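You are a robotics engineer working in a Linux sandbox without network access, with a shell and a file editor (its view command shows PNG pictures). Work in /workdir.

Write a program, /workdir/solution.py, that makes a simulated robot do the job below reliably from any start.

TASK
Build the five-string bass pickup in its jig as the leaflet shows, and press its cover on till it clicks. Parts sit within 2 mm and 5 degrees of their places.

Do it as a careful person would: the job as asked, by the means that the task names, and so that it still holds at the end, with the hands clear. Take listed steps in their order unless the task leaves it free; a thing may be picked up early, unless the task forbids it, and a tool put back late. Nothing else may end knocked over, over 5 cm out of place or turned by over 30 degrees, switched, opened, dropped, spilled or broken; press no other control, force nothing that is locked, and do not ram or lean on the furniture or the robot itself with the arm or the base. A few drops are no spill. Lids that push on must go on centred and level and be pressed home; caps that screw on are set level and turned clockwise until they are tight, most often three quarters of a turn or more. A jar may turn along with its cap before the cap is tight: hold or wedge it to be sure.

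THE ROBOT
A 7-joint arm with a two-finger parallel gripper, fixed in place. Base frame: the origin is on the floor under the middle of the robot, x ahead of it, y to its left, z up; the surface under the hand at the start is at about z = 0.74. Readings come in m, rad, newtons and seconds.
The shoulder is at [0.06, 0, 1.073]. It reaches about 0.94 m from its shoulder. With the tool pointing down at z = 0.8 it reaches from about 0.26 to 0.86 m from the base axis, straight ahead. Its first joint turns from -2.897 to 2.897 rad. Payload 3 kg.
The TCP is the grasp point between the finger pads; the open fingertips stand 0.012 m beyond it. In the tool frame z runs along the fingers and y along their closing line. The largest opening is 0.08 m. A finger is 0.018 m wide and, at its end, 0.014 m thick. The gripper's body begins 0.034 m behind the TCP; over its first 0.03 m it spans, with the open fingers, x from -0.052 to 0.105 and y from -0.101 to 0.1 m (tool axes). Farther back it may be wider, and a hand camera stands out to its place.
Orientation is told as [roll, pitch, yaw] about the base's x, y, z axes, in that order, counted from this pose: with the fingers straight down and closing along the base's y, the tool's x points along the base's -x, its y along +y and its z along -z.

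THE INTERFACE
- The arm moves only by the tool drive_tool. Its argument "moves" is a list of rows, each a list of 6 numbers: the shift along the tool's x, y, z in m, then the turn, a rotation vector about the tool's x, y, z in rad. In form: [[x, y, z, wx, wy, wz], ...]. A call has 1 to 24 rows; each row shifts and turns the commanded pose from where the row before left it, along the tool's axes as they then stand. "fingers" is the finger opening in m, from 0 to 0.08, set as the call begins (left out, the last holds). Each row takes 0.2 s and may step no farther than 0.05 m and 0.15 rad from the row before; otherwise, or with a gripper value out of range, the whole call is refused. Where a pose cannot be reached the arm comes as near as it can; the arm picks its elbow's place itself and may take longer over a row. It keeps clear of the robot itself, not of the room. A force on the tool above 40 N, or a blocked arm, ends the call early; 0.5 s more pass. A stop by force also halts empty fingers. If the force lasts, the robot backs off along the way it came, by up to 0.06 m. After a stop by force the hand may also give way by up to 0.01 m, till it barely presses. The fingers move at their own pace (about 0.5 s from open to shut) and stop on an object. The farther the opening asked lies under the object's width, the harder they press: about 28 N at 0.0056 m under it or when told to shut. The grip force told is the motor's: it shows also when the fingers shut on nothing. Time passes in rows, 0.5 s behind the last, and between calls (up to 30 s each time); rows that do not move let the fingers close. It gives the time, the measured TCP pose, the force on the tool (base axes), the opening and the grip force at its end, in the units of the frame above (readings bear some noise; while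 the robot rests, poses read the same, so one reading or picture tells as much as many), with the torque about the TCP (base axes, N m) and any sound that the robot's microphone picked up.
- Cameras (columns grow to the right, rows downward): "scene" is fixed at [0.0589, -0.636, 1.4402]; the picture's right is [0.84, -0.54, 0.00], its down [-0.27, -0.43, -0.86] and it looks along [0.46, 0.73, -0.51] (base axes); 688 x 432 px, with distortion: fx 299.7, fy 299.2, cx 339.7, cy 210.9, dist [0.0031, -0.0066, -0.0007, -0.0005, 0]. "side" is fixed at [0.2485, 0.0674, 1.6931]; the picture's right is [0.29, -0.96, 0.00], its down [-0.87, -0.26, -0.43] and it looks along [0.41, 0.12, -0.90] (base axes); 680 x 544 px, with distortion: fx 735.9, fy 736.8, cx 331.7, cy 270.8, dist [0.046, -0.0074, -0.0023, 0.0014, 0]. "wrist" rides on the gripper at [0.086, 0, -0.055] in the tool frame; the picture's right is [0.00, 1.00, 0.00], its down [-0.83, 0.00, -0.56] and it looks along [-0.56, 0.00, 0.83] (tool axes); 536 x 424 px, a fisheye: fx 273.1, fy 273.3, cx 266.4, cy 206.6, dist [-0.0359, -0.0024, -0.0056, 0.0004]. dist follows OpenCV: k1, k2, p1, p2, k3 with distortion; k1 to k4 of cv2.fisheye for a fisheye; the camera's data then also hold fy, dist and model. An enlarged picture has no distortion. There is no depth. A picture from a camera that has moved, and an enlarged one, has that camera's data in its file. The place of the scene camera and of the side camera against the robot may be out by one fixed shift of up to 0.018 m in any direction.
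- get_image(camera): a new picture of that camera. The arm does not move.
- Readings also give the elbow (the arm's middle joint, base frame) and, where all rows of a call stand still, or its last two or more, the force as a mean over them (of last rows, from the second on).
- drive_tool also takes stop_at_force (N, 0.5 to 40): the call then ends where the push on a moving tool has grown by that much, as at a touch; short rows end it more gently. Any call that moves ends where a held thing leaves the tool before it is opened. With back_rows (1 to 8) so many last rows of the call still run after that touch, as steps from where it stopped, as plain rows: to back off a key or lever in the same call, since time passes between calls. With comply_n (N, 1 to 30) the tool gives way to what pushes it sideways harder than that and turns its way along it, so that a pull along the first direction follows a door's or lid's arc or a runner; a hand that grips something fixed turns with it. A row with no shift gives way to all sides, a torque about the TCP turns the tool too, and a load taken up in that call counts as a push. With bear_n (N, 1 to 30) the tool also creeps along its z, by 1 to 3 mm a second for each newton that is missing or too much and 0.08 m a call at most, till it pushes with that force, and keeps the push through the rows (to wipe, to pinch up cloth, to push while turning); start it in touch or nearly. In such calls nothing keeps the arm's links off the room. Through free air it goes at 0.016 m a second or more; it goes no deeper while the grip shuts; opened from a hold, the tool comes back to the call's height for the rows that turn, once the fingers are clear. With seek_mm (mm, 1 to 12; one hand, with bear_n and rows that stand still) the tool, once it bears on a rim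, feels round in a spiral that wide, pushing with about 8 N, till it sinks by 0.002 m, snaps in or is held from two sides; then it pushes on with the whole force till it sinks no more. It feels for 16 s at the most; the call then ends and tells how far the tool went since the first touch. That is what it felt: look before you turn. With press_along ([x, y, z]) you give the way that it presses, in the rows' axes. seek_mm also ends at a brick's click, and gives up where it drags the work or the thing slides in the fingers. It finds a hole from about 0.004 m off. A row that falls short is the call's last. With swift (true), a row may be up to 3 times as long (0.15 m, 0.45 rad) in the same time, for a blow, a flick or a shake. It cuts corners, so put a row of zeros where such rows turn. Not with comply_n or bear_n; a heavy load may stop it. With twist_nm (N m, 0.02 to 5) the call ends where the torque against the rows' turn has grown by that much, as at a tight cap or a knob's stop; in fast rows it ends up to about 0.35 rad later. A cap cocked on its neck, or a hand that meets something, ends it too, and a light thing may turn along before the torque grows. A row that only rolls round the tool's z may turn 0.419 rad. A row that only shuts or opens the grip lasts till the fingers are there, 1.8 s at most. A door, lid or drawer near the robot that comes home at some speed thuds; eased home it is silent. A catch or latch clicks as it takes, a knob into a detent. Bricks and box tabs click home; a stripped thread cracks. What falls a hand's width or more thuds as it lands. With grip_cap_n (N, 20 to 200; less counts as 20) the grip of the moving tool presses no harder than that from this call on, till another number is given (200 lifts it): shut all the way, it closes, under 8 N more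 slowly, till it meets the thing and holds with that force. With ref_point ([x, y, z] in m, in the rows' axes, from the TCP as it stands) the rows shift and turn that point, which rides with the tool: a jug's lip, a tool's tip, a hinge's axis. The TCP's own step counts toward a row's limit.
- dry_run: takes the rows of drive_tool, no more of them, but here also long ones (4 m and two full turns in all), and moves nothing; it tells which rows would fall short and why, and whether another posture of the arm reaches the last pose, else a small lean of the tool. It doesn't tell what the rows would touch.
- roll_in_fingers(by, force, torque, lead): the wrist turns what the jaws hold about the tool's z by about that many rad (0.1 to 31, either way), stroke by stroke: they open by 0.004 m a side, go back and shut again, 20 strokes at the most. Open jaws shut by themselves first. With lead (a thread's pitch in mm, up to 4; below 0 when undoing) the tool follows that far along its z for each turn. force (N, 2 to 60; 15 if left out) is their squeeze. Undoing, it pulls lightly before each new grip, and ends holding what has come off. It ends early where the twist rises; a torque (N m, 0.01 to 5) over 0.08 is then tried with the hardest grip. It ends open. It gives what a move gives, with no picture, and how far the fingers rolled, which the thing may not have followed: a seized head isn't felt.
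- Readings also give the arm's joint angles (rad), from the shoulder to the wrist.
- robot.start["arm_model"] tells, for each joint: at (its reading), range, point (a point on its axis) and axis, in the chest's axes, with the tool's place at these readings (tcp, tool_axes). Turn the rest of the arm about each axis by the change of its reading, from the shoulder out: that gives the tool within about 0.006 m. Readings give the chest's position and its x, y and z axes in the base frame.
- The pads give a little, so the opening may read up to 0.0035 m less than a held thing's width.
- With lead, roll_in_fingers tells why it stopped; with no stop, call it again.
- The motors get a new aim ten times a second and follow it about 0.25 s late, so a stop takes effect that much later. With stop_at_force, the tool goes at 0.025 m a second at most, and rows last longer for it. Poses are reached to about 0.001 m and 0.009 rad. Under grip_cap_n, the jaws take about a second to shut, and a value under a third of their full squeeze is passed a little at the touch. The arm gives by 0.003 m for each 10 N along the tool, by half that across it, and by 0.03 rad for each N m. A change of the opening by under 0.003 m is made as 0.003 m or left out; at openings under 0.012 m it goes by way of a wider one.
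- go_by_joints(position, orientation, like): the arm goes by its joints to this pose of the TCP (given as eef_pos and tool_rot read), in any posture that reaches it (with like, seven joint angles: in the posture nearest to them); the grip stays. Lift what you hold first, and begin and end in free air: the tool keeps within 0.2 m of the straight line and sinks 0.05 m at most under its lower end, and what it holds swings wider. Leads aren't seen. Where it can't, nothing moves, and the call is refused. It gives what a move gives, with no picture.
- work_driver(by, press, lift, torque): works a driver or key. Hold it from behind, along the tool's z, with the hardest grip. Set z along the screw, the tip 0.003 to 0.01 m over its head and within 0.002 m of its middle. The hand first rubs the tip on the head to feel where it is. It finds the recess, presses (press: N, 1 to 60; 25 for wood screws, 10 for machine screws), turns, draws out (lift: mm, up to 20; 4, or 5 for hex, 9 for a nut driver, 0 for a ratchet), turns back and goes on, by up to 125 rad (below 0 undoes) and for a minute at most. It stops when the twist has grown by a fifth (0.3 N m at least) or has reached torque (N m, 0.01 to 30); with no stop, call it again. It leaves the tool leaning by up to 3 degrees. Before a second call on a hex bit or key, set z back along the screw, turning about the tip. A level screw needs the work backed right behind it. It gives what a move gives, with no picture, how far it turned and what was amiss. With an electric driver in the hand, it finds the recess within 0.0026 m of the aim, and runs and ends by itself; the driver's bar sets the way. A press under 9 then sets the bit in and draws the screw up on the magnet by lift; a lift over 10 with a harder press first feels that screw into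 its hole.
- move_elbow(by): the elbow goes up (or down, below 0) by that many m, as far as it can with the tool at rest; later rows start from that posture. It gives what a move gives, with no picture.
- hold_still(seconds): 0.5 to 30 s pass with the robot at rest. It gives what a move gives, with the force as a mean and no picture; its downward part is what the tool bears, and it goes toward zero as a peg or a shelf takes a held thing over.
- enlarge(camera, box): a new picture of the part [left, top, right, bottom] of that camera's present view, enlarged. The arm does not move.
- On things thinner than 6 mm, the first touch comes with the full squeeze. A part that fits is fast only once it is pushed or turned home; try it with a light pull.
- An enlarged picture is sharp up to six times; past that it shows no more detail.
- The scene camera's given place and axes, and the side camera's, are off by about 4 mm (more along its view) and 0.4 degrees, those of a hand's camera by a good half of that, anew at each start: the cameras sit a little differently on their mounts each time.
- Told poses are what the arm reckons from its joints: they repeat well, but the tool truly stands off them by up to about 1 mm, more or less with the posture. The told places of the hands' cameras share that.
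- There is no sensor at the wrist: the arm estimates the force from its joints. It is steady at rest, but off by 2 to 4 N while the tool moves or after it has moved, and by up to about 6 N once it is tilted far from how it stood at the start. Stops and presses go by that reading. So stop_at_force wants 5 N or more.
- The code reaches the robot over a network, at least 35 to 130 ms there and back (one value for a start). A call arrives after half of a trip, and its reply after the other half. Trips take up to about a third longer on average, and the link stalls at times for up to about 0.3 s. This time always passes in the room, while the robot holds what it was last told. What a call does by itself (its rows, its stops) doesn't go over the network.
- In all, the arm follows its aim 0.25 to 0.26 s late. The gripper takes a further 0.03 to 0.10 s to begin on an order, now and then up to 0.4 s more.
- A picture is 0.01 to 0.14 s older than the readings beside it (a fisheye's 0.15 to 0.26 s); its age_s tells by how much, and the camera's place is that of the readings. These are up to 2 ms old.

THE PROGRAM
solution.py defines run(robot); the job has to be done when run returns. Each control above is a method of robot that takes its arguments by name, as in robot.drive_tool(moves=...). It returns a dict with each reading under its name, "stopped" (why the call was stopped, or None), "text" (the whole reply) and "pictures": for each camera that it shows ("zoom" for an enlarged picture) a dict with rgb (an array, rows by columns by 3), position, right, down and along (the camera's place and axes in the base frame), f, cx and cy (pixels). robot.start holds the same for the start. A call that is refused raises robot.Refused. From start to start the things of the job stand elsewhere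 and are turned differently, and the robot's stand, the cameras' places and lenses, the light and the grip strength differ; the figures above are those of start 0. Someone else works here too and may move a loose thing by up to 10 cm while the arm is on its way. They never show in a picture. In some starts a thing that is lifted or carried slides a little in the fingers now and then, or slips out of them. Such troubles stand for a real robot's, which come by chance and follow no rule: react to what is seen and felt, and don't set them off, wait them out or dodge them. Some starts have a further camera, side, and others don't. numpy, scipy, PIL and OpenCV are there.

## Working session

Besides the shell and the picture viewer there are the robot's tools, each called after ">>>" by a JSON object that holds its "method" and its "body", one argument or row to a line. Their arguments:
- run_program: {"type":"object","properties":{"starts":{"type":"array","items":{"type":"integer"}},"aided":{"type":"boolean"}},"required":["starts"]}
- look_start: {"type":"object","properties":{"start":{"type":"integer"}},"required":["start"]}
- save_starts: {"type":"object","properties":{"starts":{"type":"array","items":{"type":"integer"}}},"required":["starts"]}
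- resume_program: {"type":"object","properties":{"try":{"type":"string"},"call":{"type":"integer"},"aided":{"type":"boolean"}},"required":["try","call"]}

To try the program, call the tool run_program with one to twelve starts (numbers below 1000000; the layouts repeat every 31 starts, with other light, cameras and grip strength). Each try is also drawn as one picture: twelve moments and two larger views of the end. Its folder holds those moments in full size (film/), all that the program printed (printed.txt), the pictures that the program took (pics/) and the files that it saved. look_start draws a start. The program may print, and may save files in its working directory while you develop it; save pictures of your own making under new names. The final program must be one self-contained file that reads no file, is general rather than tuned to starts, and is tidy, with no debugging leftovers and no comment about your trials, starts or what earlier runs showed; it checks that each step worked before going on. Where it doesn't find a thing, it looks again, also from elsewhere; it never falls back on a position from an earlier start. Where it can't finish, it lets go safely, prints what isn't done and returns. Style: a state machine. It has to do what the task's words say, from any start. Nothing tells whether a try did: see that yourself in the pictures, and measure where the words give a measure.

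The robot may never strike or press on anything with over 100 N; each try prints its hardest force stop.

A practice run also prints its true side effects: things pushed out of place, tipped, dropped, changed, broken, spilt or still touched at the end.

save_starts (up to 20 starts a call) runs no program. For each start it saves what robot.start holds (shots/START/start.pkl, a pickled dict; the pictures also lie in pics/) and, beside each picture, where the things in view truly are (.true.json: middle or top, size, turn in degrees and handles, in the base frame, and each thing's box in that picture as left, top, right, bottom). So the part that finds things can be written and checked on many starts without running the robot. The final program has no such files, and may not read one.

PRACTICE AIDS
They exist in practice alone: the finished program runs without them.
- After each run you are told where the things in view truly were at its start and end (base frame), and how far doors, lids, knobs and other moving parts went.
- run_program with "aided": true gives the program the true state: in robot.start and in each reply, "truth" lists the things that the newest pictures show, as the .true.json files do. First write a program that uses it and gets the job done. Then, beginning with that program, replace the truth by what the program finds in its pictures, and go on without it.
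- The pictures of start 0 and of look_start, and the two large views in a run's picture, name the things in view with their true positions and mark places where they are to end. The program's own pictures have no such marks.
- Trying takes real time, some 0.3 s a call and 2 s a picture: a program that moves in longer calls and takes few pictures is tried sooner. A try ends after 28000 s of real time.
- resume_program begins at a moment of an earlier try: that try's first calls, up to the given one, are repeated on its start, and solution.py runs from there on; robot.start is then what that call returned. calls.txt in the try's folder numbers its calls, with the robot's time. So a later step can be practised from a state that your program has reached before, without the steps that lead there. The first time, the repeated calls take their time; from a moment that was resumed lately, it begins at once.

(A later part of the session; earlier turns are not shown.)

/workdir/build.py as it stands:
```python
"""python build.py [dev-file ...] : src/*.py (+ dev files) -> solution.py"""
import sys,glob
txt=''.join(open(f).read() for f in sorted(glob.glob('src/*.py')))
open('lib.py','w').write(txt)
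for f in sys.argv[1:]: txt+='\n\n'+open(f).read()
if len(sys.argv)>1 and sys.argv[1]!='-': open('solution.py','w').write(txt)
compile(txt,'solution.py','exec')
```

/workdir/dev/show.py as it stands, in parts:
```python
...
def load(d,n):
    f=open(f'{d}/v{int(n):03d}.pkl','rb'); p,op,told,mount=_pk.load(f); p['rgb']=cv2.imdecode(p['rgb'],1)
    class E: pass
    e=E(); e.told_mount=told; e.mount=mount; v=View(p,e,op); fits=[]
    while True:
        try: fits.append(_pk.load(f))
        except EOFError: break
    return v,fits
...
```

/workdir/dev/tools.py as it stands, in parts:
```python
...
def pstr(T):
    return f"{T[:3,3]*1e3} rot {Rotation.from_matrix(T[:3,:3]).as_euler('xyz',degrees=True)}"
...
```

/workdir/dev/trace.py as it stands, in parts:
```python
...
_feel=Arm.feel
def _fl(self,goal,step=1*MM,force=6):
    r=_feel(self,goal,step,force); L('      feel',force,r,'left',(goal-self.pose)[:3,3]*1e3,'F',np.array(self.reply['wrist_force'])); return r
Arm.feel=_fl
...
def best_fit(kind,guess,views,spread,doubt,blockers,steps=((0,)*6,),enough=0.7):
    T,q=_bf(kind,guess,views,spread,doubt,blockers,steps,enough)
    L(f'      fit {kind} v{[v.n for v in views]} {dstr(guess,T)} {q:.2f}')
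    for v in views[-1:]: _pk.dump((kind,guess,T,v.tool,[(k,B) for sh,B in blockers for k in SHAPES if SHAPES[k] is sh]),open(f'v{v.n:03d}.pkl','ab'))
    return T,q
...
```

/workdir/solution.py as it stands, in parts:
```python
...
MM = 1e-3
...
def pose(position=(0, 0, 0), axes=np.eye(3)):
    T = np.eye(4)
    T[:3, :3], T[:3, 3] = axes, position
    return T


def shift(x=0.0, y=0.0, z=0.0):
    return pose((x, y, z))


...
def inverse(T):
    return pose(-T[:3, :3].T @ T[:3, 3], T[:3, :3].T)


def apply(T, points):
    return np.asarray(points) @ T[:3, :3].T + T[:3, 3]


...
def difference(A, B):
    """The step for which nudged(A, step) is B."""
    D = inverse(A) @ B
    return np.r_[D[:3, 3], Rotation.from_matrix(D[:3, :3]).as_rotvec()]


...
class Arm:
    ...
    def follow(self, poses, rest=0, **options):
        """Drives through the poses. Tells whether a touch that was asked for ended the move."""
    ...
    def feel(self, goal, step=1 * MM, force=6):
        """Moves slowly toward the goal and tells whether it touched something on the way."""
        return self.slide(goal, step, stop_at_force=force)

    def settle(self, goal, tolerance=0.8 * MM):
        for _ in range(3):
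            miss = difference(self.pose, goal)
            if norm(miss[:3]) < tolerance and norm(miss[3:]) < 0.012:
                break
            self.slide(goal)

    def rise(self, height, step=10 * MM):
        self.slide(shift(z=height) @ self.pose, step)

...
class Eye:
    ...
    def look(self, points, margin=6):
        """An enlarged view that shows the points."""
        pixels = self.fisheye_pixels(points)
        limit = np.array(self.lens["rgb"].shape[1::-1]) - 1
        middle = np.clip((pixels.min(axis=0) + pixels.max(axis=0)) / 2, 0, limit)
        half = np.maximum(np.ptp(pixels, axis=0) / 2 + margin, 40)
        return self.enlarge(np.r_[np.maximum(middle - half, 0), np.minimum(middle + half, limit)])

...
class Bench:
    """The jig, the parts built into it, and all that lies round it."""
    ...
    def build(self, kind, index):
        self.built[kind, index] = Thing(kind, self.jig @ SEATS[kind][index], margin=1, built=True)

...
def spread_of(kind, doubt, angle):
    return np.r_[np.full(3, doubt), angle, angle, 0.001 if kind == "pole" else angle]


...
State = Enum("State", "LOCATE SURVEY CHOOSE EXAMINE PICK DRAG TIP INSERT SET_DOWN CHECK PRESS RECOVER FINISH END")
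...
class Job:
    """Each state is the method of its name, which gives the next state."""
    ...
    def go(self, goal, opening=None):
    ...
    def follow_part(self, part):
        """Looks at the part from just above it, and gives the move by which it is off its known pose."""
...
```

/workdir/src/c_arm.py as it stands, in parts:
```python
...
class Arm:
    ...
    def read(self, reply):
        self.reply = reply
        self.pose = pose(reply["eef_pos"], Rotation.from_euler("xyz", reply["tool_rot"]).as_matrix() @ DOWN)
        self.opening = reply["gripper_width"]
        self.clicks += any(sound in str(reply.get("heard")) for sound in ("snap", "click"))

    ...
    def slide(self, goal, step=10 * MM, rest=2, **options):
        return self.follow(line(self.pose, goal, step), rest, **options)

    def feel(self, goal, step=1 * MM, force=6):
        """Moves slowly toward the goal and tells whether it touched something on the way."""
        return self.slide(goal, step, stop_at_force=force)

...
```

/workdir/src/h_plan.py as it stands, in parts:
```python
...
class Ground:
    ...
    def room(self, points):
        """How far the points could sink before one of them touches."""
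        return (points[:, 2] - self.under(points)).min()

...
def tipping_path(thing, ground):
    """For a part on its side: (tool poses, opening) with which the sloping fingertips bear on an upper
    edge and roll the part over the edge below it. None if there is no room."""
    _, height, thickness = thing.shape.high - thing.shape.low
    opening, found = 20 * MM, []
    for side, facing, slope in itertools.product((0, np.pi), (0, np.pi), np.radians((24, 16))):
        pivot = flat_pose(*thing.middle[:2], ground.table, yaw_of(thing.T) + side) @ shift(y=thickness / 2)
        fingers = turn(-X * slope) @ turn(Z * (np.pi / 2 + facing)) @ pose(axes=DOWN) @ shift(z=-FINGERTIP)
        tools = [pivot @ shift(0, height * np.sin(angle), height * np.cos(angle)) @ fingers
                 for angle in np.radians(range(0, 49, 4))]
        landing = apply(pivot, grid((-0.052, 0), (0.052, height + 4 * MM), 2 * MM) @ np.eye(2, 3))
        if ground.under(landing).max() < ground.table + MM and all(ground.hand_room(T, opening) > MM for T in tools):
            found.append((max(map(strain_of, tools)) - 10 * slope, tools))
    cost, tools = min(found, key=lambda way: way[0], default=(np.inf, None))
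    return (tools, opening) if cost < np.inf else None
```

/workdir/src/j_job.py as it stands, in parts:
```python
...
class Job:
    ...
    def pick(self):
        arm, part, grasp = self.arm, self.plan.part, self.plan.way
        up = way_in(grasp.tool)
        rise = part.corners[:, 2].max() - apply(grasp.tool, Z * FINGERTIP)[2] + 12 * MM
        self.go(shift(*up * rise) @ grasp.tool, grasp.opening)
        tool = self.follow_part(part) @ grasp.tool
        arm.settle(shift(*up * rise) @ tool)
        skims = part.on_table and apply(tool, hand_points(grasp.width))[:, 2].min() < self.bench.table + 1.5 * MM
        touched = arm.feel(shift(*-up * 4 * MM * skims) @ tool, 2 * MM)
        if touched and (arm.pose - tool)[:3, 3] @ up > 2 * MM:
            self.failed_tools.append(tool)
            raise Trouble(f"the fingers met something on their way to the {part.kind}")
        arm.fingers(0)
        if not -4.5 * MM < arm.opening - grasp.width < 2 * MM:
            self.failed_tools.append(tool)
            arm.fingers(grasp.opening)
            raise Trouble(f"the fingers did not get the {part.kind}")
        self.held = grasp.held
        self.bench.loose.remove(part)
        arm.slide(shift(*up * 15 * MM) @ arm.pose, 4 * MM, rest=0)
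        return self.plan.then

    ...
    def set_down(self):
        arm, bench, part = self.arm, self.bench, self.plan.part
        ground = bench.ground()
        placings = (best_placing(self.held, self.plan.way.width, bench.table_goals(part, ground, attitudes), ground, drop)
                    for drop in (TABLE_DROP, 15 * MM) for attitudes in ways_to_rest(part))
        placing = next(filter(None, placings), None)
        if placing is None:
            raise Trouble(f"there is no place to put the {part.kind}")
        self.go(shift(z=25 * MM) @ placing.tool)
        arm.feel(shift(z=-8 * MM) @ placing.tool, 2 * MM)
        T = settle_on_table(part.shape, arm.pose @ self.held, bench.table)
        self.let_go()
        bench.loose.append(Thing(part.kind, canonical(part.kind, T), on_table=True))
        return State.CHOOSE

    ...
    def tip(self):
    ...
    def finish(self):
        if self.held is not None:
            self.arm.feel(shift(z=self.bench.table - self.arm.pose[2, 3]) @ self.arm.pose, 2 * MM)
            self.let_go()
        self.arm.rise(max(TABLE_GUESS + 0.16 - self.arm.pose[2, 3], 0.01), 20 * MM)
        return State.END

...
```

>>> {"method": "run_program", "body": {
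  "starts": [133,136,174,176,180,169]
}}

```text
start 133: the program ran to its end; ended at 1032 s after 616 calls; force stops 0; side effects: none; picture: runs/023_start133/film.png
truly, at the start (base frame, m): brass baseplate middle [0.127, 0.537, 0.748], turned 105.0 degrees; bar magnet middle [0.302, 0.457, 0.743], turned 147.0 degrees; pickup coil middle [0.39, 0.42, 0.751], turned 132.0 degrees; bar magnet middle [0.596, 0.476, 0.743], turned 74.0 degrees; pickup coil middle [0.384, 0.787, 0.746], turned -91.0 degrees; steel pole middle [0.326, 0.377, 0.748], turned -141.0 degrees; steel pole middle [0.441, 0.25, 0.748], turned 102.0 degrees; steel pole middle [0.681, 0.249, 0.748], turned -41.0 degrees; steel pole middle [0.424, 0.33, 0.748], turned 133.0 degrees; steel pole middle [0.547, 0.495, 0.748], turned 177.0 degrees; steel pole middle [0.467, 0.331, 0.748], turned 4.0 degrees; steel pole middle [0.577, 0.563, 0.748], turned 104.0 degrees; steel pole middle [0.497, 0.233, 0.748], turned 164.0 degrees; steel pole middle [0.547, 0.418, 0.748], turned 110.0 degrees; steel pole middle [0.462, 0.557, 0.748], turned -125.0 degrees; pickup cover middle [0.707, 0.412, 0.75], turned 35.0 degrees
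truly, at the end (base frame, m): brass baseplate middle [0.452, 0.465, 0.77], turned 135.0 degrees; bar magnet middle [0.444, 0.457, 0.767], turned 135.0 degrees; pickup coil middle [0.443, 0.457, 0.776], turned 135.0 degrees; bar magnet middle [0.46, 0.473, 0.767], turned 135.0 degrees; pickup coil middle [0.46, 0.473, 0.776], turned -45.0 degrees; steel pole middle [0.419, 0.482, 0.778], turned -155.0 degrees; steel pole middle [0.444, 0.457, 0.778], turned 125.0 degrees; steel pole middle [0.468, 0.432, 0.778], turned -11.0 degrees; steel pole middle [0.484, 0.448, 0.778], turned 148.0 degrees; steel pole middle [0.447, 0.485, 0.778], turned -169.0 degrees; steel pole middle [0.472, 0.461, 0.778], turned 31.0 degrees; steel pole middle [0.431, 0.469, 0.778], turned 104.0 degrees; steel pole middle [0.456, 0.444, 0.778], turned 174.0 degrees; steel pole middle [0.46, 0.473, 0.778], turned 124.0 degrees; steel pole middle [0.435, 0.498, 0.778], turned -98.0 degrees; pickup cover middle [0.452, 0.465, 0.774], turned 135.0 degrees
tip(coil) tip(coil) drag(coil) press(cover) calls 617 clock 1032 clicks 1
The pickup is built and its cover is pressed home.

start 136: the program ran to its end; ended at 1043 s after 625 calls; force stops 0; side effects: none; picture: runs/023_start136/film.png
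truly, at the start (base frame, m): brass baseplate middle [0.371, 0.569, 0.763], turned -45.0 degrees; bar magnet middle [0.554, 0.699, 0.743], turned 141.0 degrees; pickup coil middle [0.446, 0.484, 0.76], turned -124.0 degrees; bar magnet middle [0.579, 0.542, 0.743], turned 124.0 degrees; pickup coil middle [0.346, 0.68, 0.746], turned -138.0 degrees; steel pole middle [0.624, 0.188, 0.748], turned 116.0 degrees; steel pole middle [0.308, 0.4, 0.748], turned -153.0 degrees; steel pole middle [0.578, 0.592, 0.748], turned -46.0 degrees; steel pole middle [0.334, 0.46, 0.748], turned 146.0 degrees; steel pole middle [0.517, 0.248, 0.748], turned -151.0 degrees; steel pole middle [0.495, 0.564, 0.748], turned 133.0 degrees; steel pole middle [0.644, 0.413, 0.748], turned -132.0 degrees; steel pole middle [0.448, 0.405, 0.748], turned -41.0 degrees; steel pole middle [0.571, 0.385, 0.748], turned -99.0 degrees; steel pole middle [0.672, 0.51, 0.748], turned 131.0 degrees; pickup cover middle [0.532, 0.18, 0.75], turned -127.0 degrees
truly, at the end (base frame, m): brass baseplate middle [0.522, 0.466, 0.77], turned -45.0 degrees; bar magnet middle [0.514, 0.457, 0.767], turned 135.0 degrees; pickup coil middle [0.53, 0.474, 0.776], turned -45.0 degrees; bar magnet middle [0.53, 0.474, 0.767], turned 135.0 degrees; pickup coil middle [0.514, 0.458, 0.776], turned -45.0 degrees; steel pole middle [0.539, 0.433, 0.778], turned 146.0 degrees; steel pole middle [0.527, 0.446, 0.778], turned -169.0 degrees; steel pole middle [0.555, 0.449, 0.778], turned -32.0 degrees; steel pole middle [0.502, 0.47, 0.778], turned 129.0 degrees; steel pole middle [0.514, 0.458, 0.778], turned -150.0 degrees; steel pole middle [0.53, 0.474, 0.778], turned 144.0 degrees; steel pole middle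 [0.543, 0.461, 0.778], turned -103.0 degrees; steel pole middle [0.518, 0.486, 0.778], turned -24.0 degrees; steel pole middle [0.506, 0.499, 0.778], turned -127.0 degrees; steel pole middle [0.489, 0.482, 0.778], turned 128.0 degrees; pickup cover middle [0.522, 0.466, 0.774], turned -45.0 degrees
drag(magnet) drag(magnet) drag(magnet) press(cover) calls 626 clock 1043 clicks 1
The pickup is built and its cover is pressed home.

start 174: the program ran to its end; ended at 1118 s after 679 calls; force stops 0; side effects: none; picture: runs/023_start174/film.png
truly, at the start (base frame, m): brass baseplate middle [0.485, 0.134, 0.76], turned -79.0 degrees; bar magnet middle [0.71, -0.037, 0.743], turned 0.0 degrees; pickup coil middle [0.488, -0.108, 0.746], turned -31.0 degrees; bar magnet middle [0.802, -0.046, 0.743], turned -103.0 degrees; pickup coil middle [0.489, 0.022, 0.751], turned -178.0 degrees; steel pole middle [0.496, -0.309, 0.748], turned 8.0 degrees; steel pole middle [0.657, -0.244, 0.748], turned 113.0 degrees; steel pole middle [0.642, -0.287, 0.748], turned -98.0 degrees; steel pole middle [0.769, -0.156, 0.748], turned 138.0 degrees; steel pole middle [0.802, -0.374, 0.748], turned 71.0 degrees; steel pole middle [0.459, -0.169, 0.748], turned 31.0 degrees; steel pole middle [0.747, -0.314, 0.748], turned -35.0 degrees; steel pole middle [0.408, -0.405, 0.748], turned 172.0 degrees; steel pole middle [0.788, -0.228, 0.748], turned -140.0 degrees; steel pole middle [0.683, -0.358, 0.748], turned -169.0 degrees; pickup cover middle [0.727, -0.235, 0.75], turned 77.0 degrees
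truly, at the end (base frame, m): brass baseplate middle [0.598, -0.14, 0.77], turned -90.0 degrees; bar magnet middle [0.61, -0.14, 0.767], turned 90.0 degrees; pickup coil middle [0.61, -0.14, 0.776], turned 90.0 degrees; bar magnet middle [0.587, -0.14, 0.767], turned -90.0 degrees; pickup coil middle [0.587, -0.14, 0.776], turned -90.0 degrees; steel pole middle [0.61, -0.175, 0.778], turned 52.0 degrees; steel pole middle [0.61, -0.105, 0.778], turned 113.0 degrees; steel pole middle [0.61, -0.14, 0.778], turned -37.0 degrees; steel pole middle [0.61, -0.158, 0.778], turned 166.0 degrees; steel pole middle [0.587, -0.158, 0.778], turned 131.0 degrees; steel pole middle [0.61, -0.123, 0.778], turned 76.0 degrees; steel pole middle [0.587, -0.123, 0.778], turned 30.0 degrees; steel pole middle [0.587, -0.175, 0.778], turned -158.0 degrees; steel pole middle [0.587, -0.105, 0.778], turned -148.0 degrees; steel pole middle [0.587, -0.14, 0.778], turned -143.0 degrees; pickup cover middle [0.598, -0.14, 0.774], turned 90.0 degrees
drag(magnet) tip(coil) drag(coil) set_down(pole) press(cover) calls 680 clock 1118 clicks 1
The pickup is built and its cover is pressed home.

start 176: the program ran to its end; ended at 1456 s after 918 calls; force stops 1, the hardest at 40 N; side effects: none; picture: runs/023_start176/film.png
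truly, at the start (base frame, m): brass baseplate middle [0.539, -0.053, 0.76], turned -67.0 degrees; bar magnet middle [0.496, -0.207, 0.743], turned -143.0 degrees; pickup coil middle [0.666, 0.065, 0.746], turned 174.0 degrees; bar magnet middle [0.687, -0.068, 0.743], turned -5.0 degrees; pickup coil middle [0.784, 0.033, 0.751], turned 126.0 degrees; steel pole middle [0.643, -0.302, 0.748], turned 167.0 degrees; steel pole middle [0.409, -0.213, 0.748], turned 56.0 degrees; steel pole middle [0.684, -0.47, 0.748], turned 27.0 degrees; steel pole middle [0.457, -0.136, 0.748], turned 62.0 degrees; steel pole middle [0.475, -0.541, 0.748], turned -12.0 degrees; steel pole middle [0.555, -0.516, 0.748], turned -156.0 degrees; steel pole middle [0.742, -0.421, 0.748], turned -46.0 degrees; steel pole middle [0.67, -0.391, 0.748], turned 114.0 degrees; steel pole middle [0.67, -0.328, 0.748], turned -97.0 degrees; steel pole middle [0.679, -0.277, 0.748], turned -144.0 degrees; pickup cover middle [0.744, -0.132, 0.75], turned -149.0 degrees
truly, at the end (base frame, m): brass baseplate middle [0.598, -0.19, 0.77], turned -90.0 degrees; bar magnet middle [0.61, -0.19, 0.767], turned -90.0 degrees; pickup coil middle [0.61, -0.191, 0.776], turned -90.0 degrees; bar magnet middle [0.587, -0.19, 0.767], turned 90.0 degrees; pickup coil middle [0.587, -0.191, 0.776], turned 90.0 degrees; steel pole middle [0.61, -0.173, 0.778], turned -149.0 degrees; steel pole middle [0.61, -0.225, 0.778], turned 81.0 degrees; steel pole middle [0.587, -0.191, 0.778], turned 57.0 degrees; steel pole middle [0.61, -0.19, 0.778], turned 107.0 degrees; steel pole middle [0.587, -0.226, 0.778], turned 2.0 degrees; steel pole middle [0.587, -0.208, 0.778], turned -111.0 degrees; steel pole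 middle [0.587, -0.173, 0.778], turned 0.0 degrees; steel pole middle [0.587, -0.155, 0.778], turned 114.0 degrees; steel pole middle [0.61, -0.208, 0.778], turned -52.0 degrees; steel pole middle [0.61, -0.155, 0.778], turned -128.0 degrees; pickup cover middle [0.598, -0.19, 0.774], turned -90.0 degrees
T[pick c62] the fingers did not get the plate
drag(magnet) set_down(coil) tip(coil) tip(coil) tip(coil) tip(coil) tip(coil) tip(coil) tip(coil) press(cover) calls 919 clock 1456 clicks 1
The pickup is built and its cover is pressed home.

start 180: the program ran to its end; ended at 1094 s after 666 calls; force stops 2, the hardest at 40 N; side effects: none; picture: runs/023_start180/film.png
truly, at the start (base frame, m): brass baseplate middle [0.624, 0.053, 0.757], turned 0.0 degrees; bar magnet middle [0.778, -0.024, 0.746], turned 94.0 degrees; pickup coil middle [0.685, -0.064, 0.746], turned -169.0 degrees; bar magnet middle [0.543, -0.188, 0.755], turned -139.0 degrees; pickup coil middle [0.683, -0.229, 0.754], turned -32.0 degrees; steel pole middle [0.52, -0.264, 0.748], turned -70.0 degrees; steel pole middle [0.643, -0.489, 0.748], turned 144.0 degrees; steel pole middle [0.398, -0.153, 0.748], turned 5.0 degrees; steel pole middle [0.539, -0.349, 0.756], turned 22.0 degrees; steel pole middle [0.448, -0.335, 0.748], turned 136.0 degrees; steel pole middle [0.443, -0.172, 0.748], turned 102.0 degrees; steel pole middle [0.48, -0.13, 0.748], turned 114.0 degrees; steel pole middle [0.697, -0.286, 0.748], turned 114.0 degrees; steel pole middle [0.688, -0.155, 0.748], turned -90.0 degrees; steel pole middle [0.555, -0.094, 0.748], turned 19.0 degrees; pickup cover middle [0.711, -0.387, 0.75], turned 88.0 degrees
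truly, at the end (base frame, m): brass baseplate middle [0.598, -0.19, 0.77], turned 90.0 degrees; bar magnet middle [0.587, -0.191, 0.767], turned 90.0 degrees; pickup coil middle [0.586, -0.191, 0.776], turned -90.0 degrees; bar magnet middle [0.61, -0.191, 0.767], turned -90.0 degrees; pickup coil middle [0.61, -0.19, 0.776], turned 90.0 degrees; steel pole middle [0.609, -0.19, 0.778], turned -24.0 degrees; steel pole middle [0.587, -0.226, 0.778], turned -171.0 degrees; steel pole middle [0.587, -0.19, 0.778], turned 34.0 degrees; steel pole middle [0.587, -0.173, 0.778], turned 53.0 degrees; steel pole middle [0.587, -0.208, 0.778], turned -169.0 degrees; steel pole middle [0.586, -0.156, 0.778], turned 116.0 degrees; steel pole middle [0.61, -0.208, 0.778], turned 144.0 degrees; steel pole middle [0.61, -0.226, 0.778], turned 160.0 degrees; steel pole middle [0.609, -0.155, 0.778], turned -90.0 degrees; steel pole middle [0.61, -0.173, 0.778], turned 22.0 degrees; pickup cover middle [0.598, -0.19, 0.774], turned 90.0 degrees
T[set_down c66] stopped in row 16: the force on the tool passed its limit at 40 N (the
set_down(magnet) drag(plate) T[pick c157] stopped in row 11: the force on the tool passed its limit at 40 N (the
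set_down(magnet) tip(magnet) press(cover) calls 667 clock 1094 clicks 1
The pickup is built and its cover is pressed home.

start 169: the program ran to its end; ended at 931 s after 543 calls; force stops 0; side effects: none; picture: runs/023_start169/film.png
truly, at the start (base frame, m): brass baseplate middle [0.301, 0.73, 0.748], turned 176.0 degrees; bar magnet middle [0.251, 0.58, 0.752], turned 61.0 degrees; pickup coil middle [0.496, 0.661, 0.746], turned -78.0 degrees; bar magnet middle [0.19, 0.5, 0.743], turned 157.0 degrees; pickup coil middle [0.078, 0.741, 0.746], turned 85.0 degrees; steel pole middle [0.386, 0.466, 0.748], turned -125.0 degrees; steel pole middle [0.65, 0.48, 0.748], turned -83.0 degrees; steel pole middle [0.401, 0.517, 0.748], turned 49.0 degrees; steel pole middle [0.657, 0.611, 0.748], turned 56.0 degrees; steel pole middle [0.461, 0.349, 0.748], turned -91.0 degrees; steel pole middle [0.473, 0.751, 0.748], turned 174.0 degrees; steel pole middle [0.322, 0.497, 0.748], turned -29.0 degrees; steel pole middle [0.389, 0.709, 0.748], turned 68.0 degrees; steel pole middle [0.406, 0.385, 0.748], turned 35.0 degrees; steel pole middle [0.38, 0.779, 0.748], turned -106.0 degrees; pickup cover middle [0.599, 0.704, 0.75], turned 67.0 degrees
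truly, at the end (base frame, m): brass baseplate middle [0.34, 0.598, 0.77], turned 180.0 degrees; bar magnet middle [0.341, 0.61, 0.767], turned 180.0 degrees; pickup coil middle [0.341, 0.61, 0.776], turned 0.0 degrees; bar magnet middle [0.34, 0.587, 0.767], turned -180.0 degrees; pickup coil middle [0.34, 0.587, 0.776], turned 180.0 degrees; steel pole middle [0.358, 0.61, 0.778], turned -81.0 degrees; steel pole middle [0.375, 0.587, 0.778], turned -37.0 degrees; steel pole middle [0.306, 0.61, 0.778], turned 65.0 degrees; steel pole middle [0.358, 0.587, 0.778], turned 131.0 degrees; steel pole middle [0.34, 0.587, 0.778], turned -45.0 degrees; steel pole middle [0.305, 0.587, 0.778], turned -141.0 degrees; steel pole middle [0.323, 0.61, 0.778], turned 16.0 degrees; steel pole middle [0.341, 0.61, 0.778], turned 113.0 degrees; steel pole middle [0.323, 0.587, 0.778], turned 79.0 degrees; steel pole middle [0.376, 0.61, 0.778], turned -46.0 degrees; pickup cover middle [0.34, 0.598, 0.774], turned -180.0 degrees
T[insert c63] stopped in row 3: the held thing left the tool; the commanded pose is 
set_down(plate) T[examine c77] the plate is not where it was seen
press(cover) calls 544 clock 931 clicks 1
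The pickup is built and its cover is pressed home.
```

```bash
cd /workdir && grep -n -B14 -A6 "TROUBLE" runs/023_start176/log.txt | cut -c1-230 | head -60; grep -n -A9 "== tip" runs/023_start176/log.txt | grep -v "pole\|tray\|holder\|leaflet" | cut -c1-200 | head -80
```

```text
24-    PICK State.INSERT plate [539.36 -53.42 760.86] 0.1s
25-    held [ 0.  -0.  12.1] rot [0. 0. 0.] open 65
26-== examine call47 t57 plate
27-      seen plate v22 [ 0.31 -0.16 -0.05] 0.82 False tilt 12.7
28-      seen plate v23 [ 0.12 -0.13  0.28] 0.77 False tilt 12.8
29-== choose call55 t87 plate
30-    PICK State.INSERT plate [539.48 -53.55 761.13] 0.1s
31-    held [ 0.   0.  12.1] rot [0. 0. 0.] open 65
32-== pick call55 t87 plate
33-      fit plate v[24] [ 0.13  0.1  -0.23] [ 0.04  0.   -0.07] 0.81
34-      fit plate v[22, 23, 24] [-0.12 -0.05  0.18] [-0.04  0.1   0.03] 0.77
35-      feel 6 False left [ 0.51  0.27 -0.81] F [-0.8  0.7  1.6]
36-      fingers 0.0 -> 0.0 z 766.6 grip 22.0
37-      fingers 64.8 -> 65.1 z 766.3 grip 0.1
38:   TROUBLE the fingers did not get the plate
39-== recover call62 t100 plate
40-      fingers 69.1 -> 69.1 z 766.4 grip 0.1
41-== survey call63 t101 plate
42-    tray [655.93  -8.04 748.22] 0.77 True 
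43-    holder [ 573.49 -380.07  747.02] 0.91 True 
44-    leaflet [ 904.44 -174.37  871.61] 1.00 False toppled
218:== tip call292 t475 coil
219-      fit coil v[85] [-0.13 -0.67  0.03] [-0.01  0.01 -0.  ] 0.72
220-      feel 6 True left [-0.18 -0.23 -5.58] F [-0.5  1.6  1.4]
221-== survey call301 t491 coil
225-    cover [ 744.61 -132.01  751.22] 0.85 True 
226-    coil [503.54  99.15 751.72] 0.78 True toppled
--
243:== tip call337 t546 coil
244-      fit coil v[102] [ 0.02 -0.75  0.01] [-0.01  0.   -0.  ] 0.72
245-      feel 6 True left [-0.61 -0.18 -5.26] F [-1.9 -0.2  3.4]
246-== survey call344 t560 coil
250-    cover [ 744.42 -131.75  751.22] 0.86 True 
251-    coil [498.89 102.33 751.72] 0.78 True toppled
--
268:== tip call380 t617 coil
269-      fit coil v[119] [-0.01 -0.6   0.11] [-0.01  0.02 -0.  ] 0.73
270-      feel 6 True left [-0.55  0.75 -5.11] F [-0.8  1.2  1.7]
271-== survey call388 t632 coil
275-    cover [ 744.54 -131.89  751.22] 0.87 True 
276-    coil [493.41 105.81 751.72] 0.77 True toppled
--
293:== tip call424 t688 coil
294-      fit coil v[136] [ 0.3  -0.69  0.02] [-0.01  0.01 -0.  ] 0.72
295-      feel 6 True left [ 0.21  0.08 -5.5 ] F [-0.8  0.1  1.5]
296-== survey call434 t705 coil
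300-    cover [ 744.18 -131.84  751.22] 0.86 True 
301-    coil [485.6  110.09 751.72] 0.79 True toppled
--
318:== tip call470 t762 coil
319-      fit coil v[153] [-0.13 -0.7  -0.1 ] [-0.01  0.02 -0.  ] 0.71
320-      feel 6 True left [-0.82  0.51 -5.41] F [0.  1.8 0.3]
321-== survey call478 t777 coil
325-    cover [ 744.44 -131.94  751.22] 0.85 True 
326-    coil [482.04 112.57 751.72] 0.78 True toppled
--
343:== tip call514 t832 coil
344-      fit coil v[170] [ 0.01 -0.62  0.26] [-0.01  0.02 -0.  ] 0.70
345-      feel 6 True left [ 0.19 -0.08 -5.53] F [-1.2  0.2  1.7]
346-== survey call521 t846 coil
350-    cover [ 744.4  -132.04  751.22] 0.82 True 
351-    coil [477.88 115.35 751.72] 0.78 True toppled
--
368:== tip call557 t899 coil
369-      fit coil v[187] [-0.02 -0.44  0.33] [-0.01  0.02 -0.  ] 0.68
370-      feel 6 True left [-0.1  -0.48 -5.16] F [-0.4  1.6  0.8]
371-== survey call564 t913 coil
375-    cover [ 744.51 -131.85  751.22] 0.84 True 
376-    coil [477.73 115.15 746.72] 0.82 True 
```

```bash
cd /workdir && grep -n -B14 -A8 "TROUBLE" runs/023_start180/log.txt | cut -c1-260 | head -80
```

```text
24-    EXAMINE None magnet [ 543.41 -189.01  753.98] 0.0s
25-== examine call47 t57 magnet
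26-      seen magnet v22 [ 0.11  0.41 -0.29] 0.92 False tilt 18.2
27-      seen magnet v23 [-0.16  0.38  0.46] 0.79 False tilt 20.2
28-== choose call55 t87 magnet
29-    PICK State.SET_DOWN magnet [ 543.26 -188.63  754.44] 0.2s
30-    held [-0.   0.  12.8] rot [0. 0. 0.] open 26
31-== pick call55 t87 magnet
32-      fit magnet v[24] [ 0.83  0.05 -1.26] [ 0.22 -0.52  0.07] 0.82
33-      fit magnet v[22, 23, 24] [-0.81 -0.03  1.19] [-0.38  0.67 -0.02] 0.76
34-      feel 6 False left [-0.2  -0.75  0.26] F [-3.5  0.1 -0.2]
35-      fingers 0.0 -> 10.9 z 763.3 grip 25.0
36-== set_down call62 t100 magnet
37-      EXTRA {'stopped in row 16': 'the force on the tool passed its limit at 40 N (the readings are from after the stop); the commanded pose is now the measured one'} [-0.9, -1.5, 1.4] [ 431.8 -234.4  752.3]
38:   TROUBLE stopped in row 16: the force on the tool passed its limit at 40 N (the readings are from after the stop); the commanded pose is now the measured one
39-== recover call66 t109 magnet
40-== set_down call66 t109 magnet
41-      feel 6 True left [-0.33  0.05 -7.77] F [-0.8 -1.1  0.1]
42-      fingers 16.0 -> 16.0 z 752.6 grip 0.0
43-== choose call72 t120 magnet
44-    EXAMINE None plate [623.55  52.06 756.46] 0.2s
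45-== examine call72 t120 plate
46-      seen plate v25 [ 0.3   0.38 -0.56] 0.75 False tilt 21.3
--
95-      fit jig v[47] [ 0.31 -0.33  0.05] [-0.01 -0.03  0.01] 0.83
96-      fit jig v[48] [-0.05 -0.25 -0.22] [-0.07  0.09  0.  ] 0.79
97-      fit plate v[47, 48] [ 0.42  0.16 -0.43] [-0.05  0.1   0.01] 0.81
98-== choose call148 t254 plate
99-    PICK State.INSERT magnet [ 432.74 -235.36  743.03] 0.1s
100-    held [-0.  -0.  12.8] rot [0. 0. 0.] open 26
101-== examine call148 t254 magnet
102-      seen magnet v49 [-0.17  0.2  -0.  ] 0.87 True tilt 0.0
103-== choose call152 t261 magnet
104-    PICK State.INSERT magnet [ 432.57 -235.16  743.03] 0.1s
105-    held [-0.   0.  12.8] rot [0. 0. 0.] open 26
106-== pick call152 t261 magnet
107-      fit magnet v[50] [ 0.18  0.07 -0.34] [-0.    0.   -0.03] 0.67
108-      EXTRA {'stopped in row 11': 'the force on the tool passed its limit at 40 N (the readings are from after the stop); the commanded pose is now the measured one'} [-1.8, -1.2, -0.8] [ 433.1 -234.3  752.5]
109:   TROUBLE stopped in row 11: the force on the tool passed its limit at 40 N (the readings are from after the stop); the commanded pose is now the measured one
110-== recover call157 t269 magnet
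111-      fingers 30.0 -> 30.0 z 752.5 grip 0.2
112-== survey call158 t270 magnet
113-    tray [644.31   3.2  747.53] 0.79 True 
114-    holder [ 523.45 -382.85  746.33] 0.91 True 
115-    leaflet [ 881.72 -267.9   870.92] 1.00 False toppled
116-    cover [ 710.22 -387.41  750.53] 0.78 True 
117-    coil [685.2  -64.76 746.03] 0.78 True 
```

```bash
cd /workdir && grep -n "EXTRA" runs/023_start176/log.txt | cut -c1-260; sed -n 290,302p runs/023_start176/calls.txt | cut -c1-420; ls runs/023_start176 | grep -v "^v[0-9]"; cat dev/mini.py | head -70
```

```text
518:      EXTRA {'stopped in row 1': 'the force on the tool passed its limit at 40 N (the readings are from after the stop); the commanded pose is now the measured one'} [0.0, 0.1, 1.8] [ 409.9 -213.3  763.8]
689:      EXTRA {'heard': 'snap'} [-1.4, -0.7, 1.3] [ 598.  -189.9  797.5]
290 475.3 s drive_tool
291 475.3 s enlarge
292 476.9 s drive_tool
293 478.1 s drive_tool
294 479.6 s drive_tool
295 479.7 s enlarge
296 480.8 s drive_tool
297 482.0 s drive_tool
298 486.4 s drive_tool
299 489.7 s drive_tool
300 491.1 s drive_tool
301 492.4 s drive_tool
302 494.4 s drive_tool
cal.pkl
calls.txt
film
film.png
log.txt
pics
printed.txt
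solution.py
import numpy as np, cv2, pickle, time, os
from scipy.spatial.transform import Rotation as Rot
np.set_printoptions(precision=4,suppress=True,linewidth=200)
R0=np.diag([-1.,1,-1])
def Rz(a): return Rot.from_euler('z',a).as_matrix()
def Ry(a): return Rot.from_euler('y',a).as_matrix()
def Rx(a): return Rot.from_euler('x',a).as_matrix()
class A:
    def __init__(s,robot): s.rb=robot; s.r=robot.start
    def pose(s): return np.array(s.r['eef_pos']), Rot.from_euler('xyz',s.r['tool_rot']).as_matrix()@R0
    def drive(s,rows,**k):
        s.r=s.rb.drive_tool(moves=[[float(x) for x in q] for q in rows],**k); return s.r
    def goto(s,p,R,step=0.045,still=0,**k):
        p=np.array(p);p0,Ra=s.pose()
        rv=Rot.from_matrix(Ra.T@R).as_rotvec()
        n=int(max(1,np.ceil(np.linalg.norm(p-p0)/step),np.ceil(np.linalg.norm(rv)/0.14)))
        rows=[];Rc=Ra
        for i in range(n):
            rows.append(list(Rc.T@((p-p0)/n))+list(rv/n)); Rc=Rc@Rot.from_rotvec(rv/n).as_matrix()
        rows+=[[0]*6]*still
        for i in range(0,len(rows),24): s.drive(rows[i:i+24],**k)
        return s.r
    def err(s,p,R):
        p0,Ra=s.pose(); return (p0-p)*1000, Rot.from_matrix(Ra@R.T).as_rotvec()*1000
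    def show(s,t=''):
        r=s.r; print(t,r['clock'],r['eef_pos'],r['tool_rot'],r['wrist_force'],r['gripper_width'],r['finger_force'],r['stopped'])
CP=np.array([0.086,0,-0.055]); CA=np.array([-0.5633,0,0.8263])
def fish(P,pic):
    R=np.array([pic['right'],pic['down'],pic['along']]); X=(np.atleast_2d(P)-pic['position'])@R.T
    r=np.hypot(X[:,0],X[:,1]); th=np.arctan2(r,X[:,2]); k=pic['dist']
    td=th*(1+k[0]*th**2+k[1]*th**4+k[2]*th**6+k[3]*th**8); s=td/np.maximum(r,1e-9)
    return np.c_[pic['f']*X[:,0]*s+pic['cx'],pic['fy']*X[:,1]*s+pic['cy']]
class B(A):
    def __init__(s,robot):
        A.__init__(s,robot); s.cp,s.cR=A.pose(s); s.w=robot.start['pictures']['wrist']; s.log=[]
    def goto(s,p,R,step=0.045,still=1,**k):
        p=np.array(p,float);p0,Ra=s.cp,s.cR
        rv=Rot.from_matrix(Ra.T@R).as_rotvec()
        n=int(max(1,np.ceil(np.linalg.norm(p-p0)/step),np.ceil(np.linalg.norm(rv)/0.14)))
        rows=[];Rc=Ra
        for i in range(n):
            rows.append(list(Rc.T@((p-p0)/n))+list(rv/n)); Rc=Rc@Rot.from_rotvec(rv/n).as_matrix()
        rows+=[[0]*6]*still
        for i in range(0,len(rows),24): s.drive(rows[i:i+24],**k)
        s.cp,s.cR=p,R
        e=s.err(p,R)
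        if s.r['stopped'] or np.abs(e[0]).max()>4 or np.abs(e[1]).max()>30: print('SHORT',e,s.r['stopped']); s.cp,s.cR=s.pose()
        return s.r
    def cam(s):
        p,R=s.pose(); c=dict(s.w); c['position']=p+R@CP; c['along']=R@CA; c['right']=R[:,1]; c['down']=np.cross(c['along'],c['right']); return c
    def zoom(s,P,rad,tag):
        c=s.cam(); P=np.array(P)
        uv=fish([P+rad*c['right'],P-rad*c['right'],P+rad*c['down'],P-rad*c['down']],c)
        b=[int(max(0,uv[:,0].min())),int(max(0,uv[:,1].min())),int(min(535,uv[:,0].max())),int(min(423,uv[:,1].max()))]
        z=s.rb.enlarge(camera='wrist',box=b)['pictures']['zoom']
        s.log.append(dict(tag=tag,pic=z,r={k:v for k,v in s.r.items() if k!='pictures'})); return z
    def raw(s,tag):
        z=s.rb.get_image(camera='wrist')['pictures']['wrist']
        s.log.append(dict(tag=tag,pic=z,r={k:v for k,v in s.r.items() if k!='pictures'})); return z
    def view(s,P,dist,yaw,pitch=0):
        R=Rz(yaw)@Ry(pitch)@R0
        s.goto(np.array(P)-R@(CP+dist*CA),R,still=2)
    def save(s): pickle.dump(s.log,open('log.pkl','wb'))
```

```bash
cd /workdir && cat > dev/mk_resume.py <<'EOF'
"""python dev/mk_resume.py rundir "built expr" experiment.py -> solution.py"""
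import sys,pickle,subprocess,numpy as np
cal=pickle.load(open(sys.argv[1]+'/cal.pkl','rb'))
txt=f'''
_CAL_JIG=np.array({cal['jig'].tolist()}); _CAL_MOUNT=np.array({cal['mount'].tolist()})
_BUILT={sys.argv[2]}
def resumed(robot):
    robot.start.setdefault('pictures',{{}}); robot.start['pictures']=robot.get_image(camera='wrist')['pictures']
    job=Job(robot); job.eye.mount=_CAL_MOUNT; job.bench=Bench(_CAL_JIG)
    for k,n in _BUILT.items():
        for i in range(n): job.bench.build(k,i)
    return job
def carry_on(job,state,steps=60,until=None):
    for step in range(steps):
        try: state=getattr(job,state.name.lower())()
        except (Trouble,job.arm.robot.Refused) as trouble:
            job.setbacks.append(str(trouble)); state=State.END if state is State.FINISH else State.RECOVER
        if state is State.END or (until and until(job,state)): break
    return state
'''
open('v/_resume.py','w').write(txt)
subprocess.run(['python','build.py','dev/tools.py','dev/trace.py','v/_resume.py',sys.argv[3]],check=True)
EOF
cat > dev/x_tip.py <<'EOF'
def run(robot):
    job=resumed(robot); arm=job.arm
    carry_on(job,State.SURVEY,10,lambda j,s:s is State.TIP)
    part=job.plan.part; tools,opening=job.plan.way
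    print('part',pstr(part.T),'dir',(tools[-1]-tools[0])[:3,3]*1e3,'tool',pstr(tools[0]))
    job.go(shift(z=18*MM)@tools[0],opening)
    move=job.follow_part(part)
    arm.settle(shift(z=18*MM)@move@tools[0])
    arm.feel(shift(z=-5*MM)@move@tools[0])
    print('touch',(arm.pose-tools[0])[:3,3]*1e3)
    move=shift(z=-1.5*MM)@arm.pose@inverse(tools[0])
    T=part.T
    for k in range(0,13,2):
        arm.follow([move@t for t in tools[max(k-1,0):k+1]],rest=2)
        v=job.eye.look(part.corners,20)
        steps=[(x*MM,0,z*MM,r,0,0) for x in (0,) for z in (0,3,-3) for r in (0,0.15,-0.15)]
        T,q=best_fit('coil',T,[v],spread_of('coil',3*MM,0.2),4*MM,(),steps,0.8)
        print(k*4,(arm.pose-tools[0])[:3,3]*1e3,arm.reply['wrist_force'],'coil',(apply(T,part.shape.middle)-part.middle)*1e3,np.degrees(difference(part.T,T)[3:]),round(q,2),v.n)
    arm.rise(20*MM)
EOF
python dev/mk_resume.py runs/023_start176 "{'plate':1,'magnet':2,'coil':1}" dev/x_tip.py
```

```text
(no output)
```

>>> {"method": "resume_program", "body": {
  "try": "023_start176",
  "call": 290
}}

```text
start 176: the program ran to its end; ended at 556 s after 57 calls; force stops 0; side effects: none; picture: runs/024_start176/film.png
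truly, at the start (base frame, m): brass baseplate middle [0.539, -0.053, 0.76], turned -67.0 degrees; bar magnet middle [0.496, -0.207, 0.743], turned -143.0 degrees; pickup coil middle [0.666, 0.065, 0.746], turned 174.0 degrees; bar magnet middle [0.687, -0.068, 0.743], turned -5.0 degrees; pickup coil middle [0.784, 0.033, 0.751], turned 126.0 degrees; steel pole middle [0.643, -0.302, 0.748], turned 167.0 degrees; steel pole middle [0.409, -0.213, 0.748], turned 56.0 degrees; steel pole middle [0.684, -0.47, 0.748], turned 27.0 degrees; steel pole middle [0.457, -0.136, 0.748], turned 62.0 degrees; steel pole middle [0.475, -0.541, 0.748], turned -12.0 degrees; steel pole middle [0.555, -0.516, 0.748], turned -156.0 degrees; steel pole middle [0.742, -0.421, 0.748], turned -46.0 degrees; steel pole middle [0.67, -0.391, 0.748], turned 114.0 degrees; steel pole middle [0.67, -0.328, 0.748], turned -97.0 degrees; steel pole middle [0.679, -0.277, 0.748], turned -144.0 degrees; pickup cover middle [0.744, -0.132, 0.75], turned -149.0 degrees
truly, at the end (base frame, m): brass baseplate middle [0.599, -0.19, 0.77], turned -90.0 degrees; bar magnet middle [0.61, -0.19, 0.767], turned -90.0 degrees; pickup coil middle [0.61, -0.19, 0.776], turned -90.0 degrees; bar magnet middle [0.587, -0.19, 0.767], turned 89.0 degrees; pickup coil middle [0.506, 0.097, 0.746], turned 60.0 degrees; steel pole middle [0.643, -0.302, 0.748], turned 167.0 degrees; steel pole middle [0.409, -0.213, 0.748], turned 56.0 degrees; steel pole middle [0.684, -0.47, 0.748], turned 27.0 degrees; steel pole middle [0.457, -0.136, 0.748], turned 62.0 degrees; steel pole middle [0.475, -0.541, 0.748], turned -12.0 degrees; steel pole middle [0.555, -0.516, 0.748], turned -156.0 degrees; steel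 pole middle [0.742, -0.421, 0.748], turned -46.0 degrees; steel pole middle [0.67, -0.391, 0.748], turned 114.0 degrees; steel pole middle [0.67, -0.328, 0.748], turned -97.0 degrees; steel pole middle [0.679, -0.277, 0.748], turned -144.0 degrees; pickup cover middle [0.744, -0.132, 0.75], turned -149.0 degrees
part [503.61  99.25 751.72] rot [90.    0.   59.93] dir [14.15 -8.19 -7.28] tool [518.22  90.79 773.69] rot [180.   -24.   149.93]
touch [ 0.28 -0.39 -0.49]
0 [-0.02 -0.09 -0.49] [0.2, 0.3, 2.4] coil [-0.54 -0.16 -0.2 ] [-0.37 -0.13 -0.32] 0.75 17
8 [ 4.28 -2.49 -0.99] [1.0, -0.3, 8.7] coil [ 1.88 -1.6   0.46] [11.62 -0.13 -0.39] 0.65 18
16 [ 4.18 -2.99 -5.79] [0.2, -1.0, 1.4] coil [ 0.28 -1.07 -4.66] [48.96  0.51  0.69] 0.47 19
24 [ 7.68 -5.09 -3.19] [-0.9, 0.3, 0.6] coil [-0.74 -0.4  -6.27] [63.13 -0.42 -0.31] 0.62 20
32 [10.58 -6.69 -5.99] [-0.9, 1.2, 0.8] coil [-3.03  0.82 -5.15] [89.67 -0.28 -0.05] 0.83 21
40 [12.48 -6.99 -6.69] [-0.9, 0.2, 2.0] coil [-2.8   0.72 -5.28] [90.01 -0.22 -0.01] 0.88 22
48 [14.28 -8.09 -9.69] [-0.7, -0.6, 2.3] coil [-2.87  0.56 -5.16] [90.21 -0.18 -0.02] 0.86 23
```

```bash
cd /workdir && python - <<'EOF'
p='src/h_plan.py'; s=open(p).read()
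s=s.replace('''    edge and roll the part over the edge below it. None if there is no room."""''','''    edge and lean it over, till the part's foot slides out from under it. None if there is no room."""''')
s=s.replace("shift(0, height * np.sin(angle), height * np.cos(angle))","shift(0, 0.55 * height * np.sin(angle), height * np.cos(angle))")
s=s.replace("(-0.052, 0), (0.052, height + 4 * MM)","(-0.052, -thickness - height / 2), (0.052, height + 4 * MM)")
open(p,'w').write(s)
p='src/c_arm.py'; s=open(p).read()
s=s.replace('''    def feel(self, goal, step=1 * MM, force=6):
        """Moves slowly toward the goal and tells whether it touched something on the way."""
        return self.slide(goal, step, stop_at_force=force)''','''    def feel(self, goal, force=6):
        """Moves slowly toward the goal and tells whether it touched something on the way."""
        return self.slide(goal, 1 * MM, stop_at_force=force)''')
open(p,'w').write(s)
p='src/j_job.py'; s=open(p).read()
s=s.replace("@ tool, 2 * MM)","@ tool)").replace("@ placing.tool, 2 * MM)","@ placing.tool)").replace("@ self.arm.pose, 2 * MM)","@ self.arm.pose)")
open(p,'w').write(s)
p='dev/trace.py'; s=open(p).read()
s=s.replace("def _fl(self,goal,step=1*MM,force=6):\n    r=_feel(self,goal,step,force)","def _fl(self,goal,force=6):\n    r=_feel(self,goal,force)")
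open(p,'w').write(s)
EOF
grep -n "feel(" src/j_job.py
cat > dev/x_tip2.py <<'EOF'
def run(robot):
    job=resumed(robot); arm=job.arm
    carry_on(job,State.SURVEY,10,lambda j,s:s is State.TIP)
    job.tip()
EOF
python dev/mk_resume.py runs/023_start176 "{'plate':1,'magnet':2,'coil':1}" dev/x_tip2.py
```

```text
171:        touched = arm.feel(shift(*-up * 4 * MM * skims) @ tool)
225:            arm.feel(shift(z=placing.drop - height - 3 * MM) @ arm.pose)
247:        arm.feel(shift(z=-8 * MM) @ placing.tool)
258:        if not arm.feel(shift(z=-5 * MM) @ tool):
273:        if not arm.feel(shift(z=-5 * MM) @ move @ tools[0]):
315:        arm.feel(shift(z=-4 * MM) @ tool)
318:                arm.feel(shift(z=-20 * MM) @ tool, force=force)
335:            self.arm.feel(shift(z=self.bench.table - self.arm.pose[2, 3]) @ self.arm.pose)
```

>>> {"method": "resume_program", "body": {
  "try": "023_start176",
  "call": 290
}}

```text
start 176: the program ran to its end; ended at 543 s after 44 calls; force stops 0; side effects: none; picture: runs/025_start176/film.png
truly, at the start (base frame, m): brass baseplate middle [0.539, -0.053, 0.76], turned -67.0 degrees; bar magnet middle [0.496, -0.207, 0.743], turned -143.0 degrees; pickup coil middle [0.666, 0.065, 0.746], turned 174.0 degrees; bar magnet middle [0.687, -0.068, 0.743], turned -5.0 degrees; pickup coil middle [0.784, 0.033, 0.751], turned 126.0 degrees; steel pole middle [0.643, -0.302, 0.748], turned 167.0 degrees; steel pole middle [0.409, -0.213, 0.748], turned 56.0 degrees; steel pole middle [0.684, -0.47, 0.748], turned 27.0 degrees; steel pole middle [0.457, -0.136, 0.748], turned 62.0 degrees; steel pole middle [0.475, -0.541, 0.748], turned -12.0 degrees; steel pole middle [0.555, -0.516, 0.748],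 turned -156.0 degrees; steel pole middle [0.742, -0.421, 0.748], turned -46.0 degrees; steel pole middle [0.67, -0.391, 0.748], turned 114.0 degrees; steel pole middle [0.67, -0.328, 0.748], turned -97.0 degrees; steel pole middle [0.679, -0.277, 0.748], turned -144.0 degrees; pickup cover middle [0.744, -0.132, 0.75], turned -149.0 degrees
truly, at the end (base frame, m): brass baseplate middle [0.599, -0.19, 0.77], turned -90.0 degrees; bar magnet middle [0.61, -0.19, 0.767], turned -90.0 degrees; pickup coil middle [0.61, -0.19, 0.776], turned -90.0 degrees; bar magnet middle [0.587, -0.19, 0.767], turned 89.0 degrees; pickup coil middle [0.502, 0.099, 0.746], turned 60.0 degrees; steel pole middle [0.643, -0.302, 0.748], turned 167.0 degrees; steel pole middle [0.409, -0.213, 0.748], turned 56.0 degrees; steel pole middle [0.684, -0.47, 0.748], turned 27.0 degrees; steel pole middle [0.457, -0.136, 0.748], turned 62.0 degrees; steel pole middle [0.475, -0.541, 0.748], turned -12.0 degrees; steel pole middle [0.555, -0.516, 0.748], turned -156.0 degrees; steel pole middle [0.742, -0.421, 0.748], turned -46.0 degrees; steel pole middle [0.67, -0.391, 0.748], turned 114.0 degrees; steel pole middle [0.67, -0.328, 0.748], turned -97.0 degrees; steel pole middle [0.679, -0.277, 0.748], turned -144.0 degrees; pickup cover middle [0.744, -0.132, 0.75], turned -149.0 degrees
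tip(coil)
```

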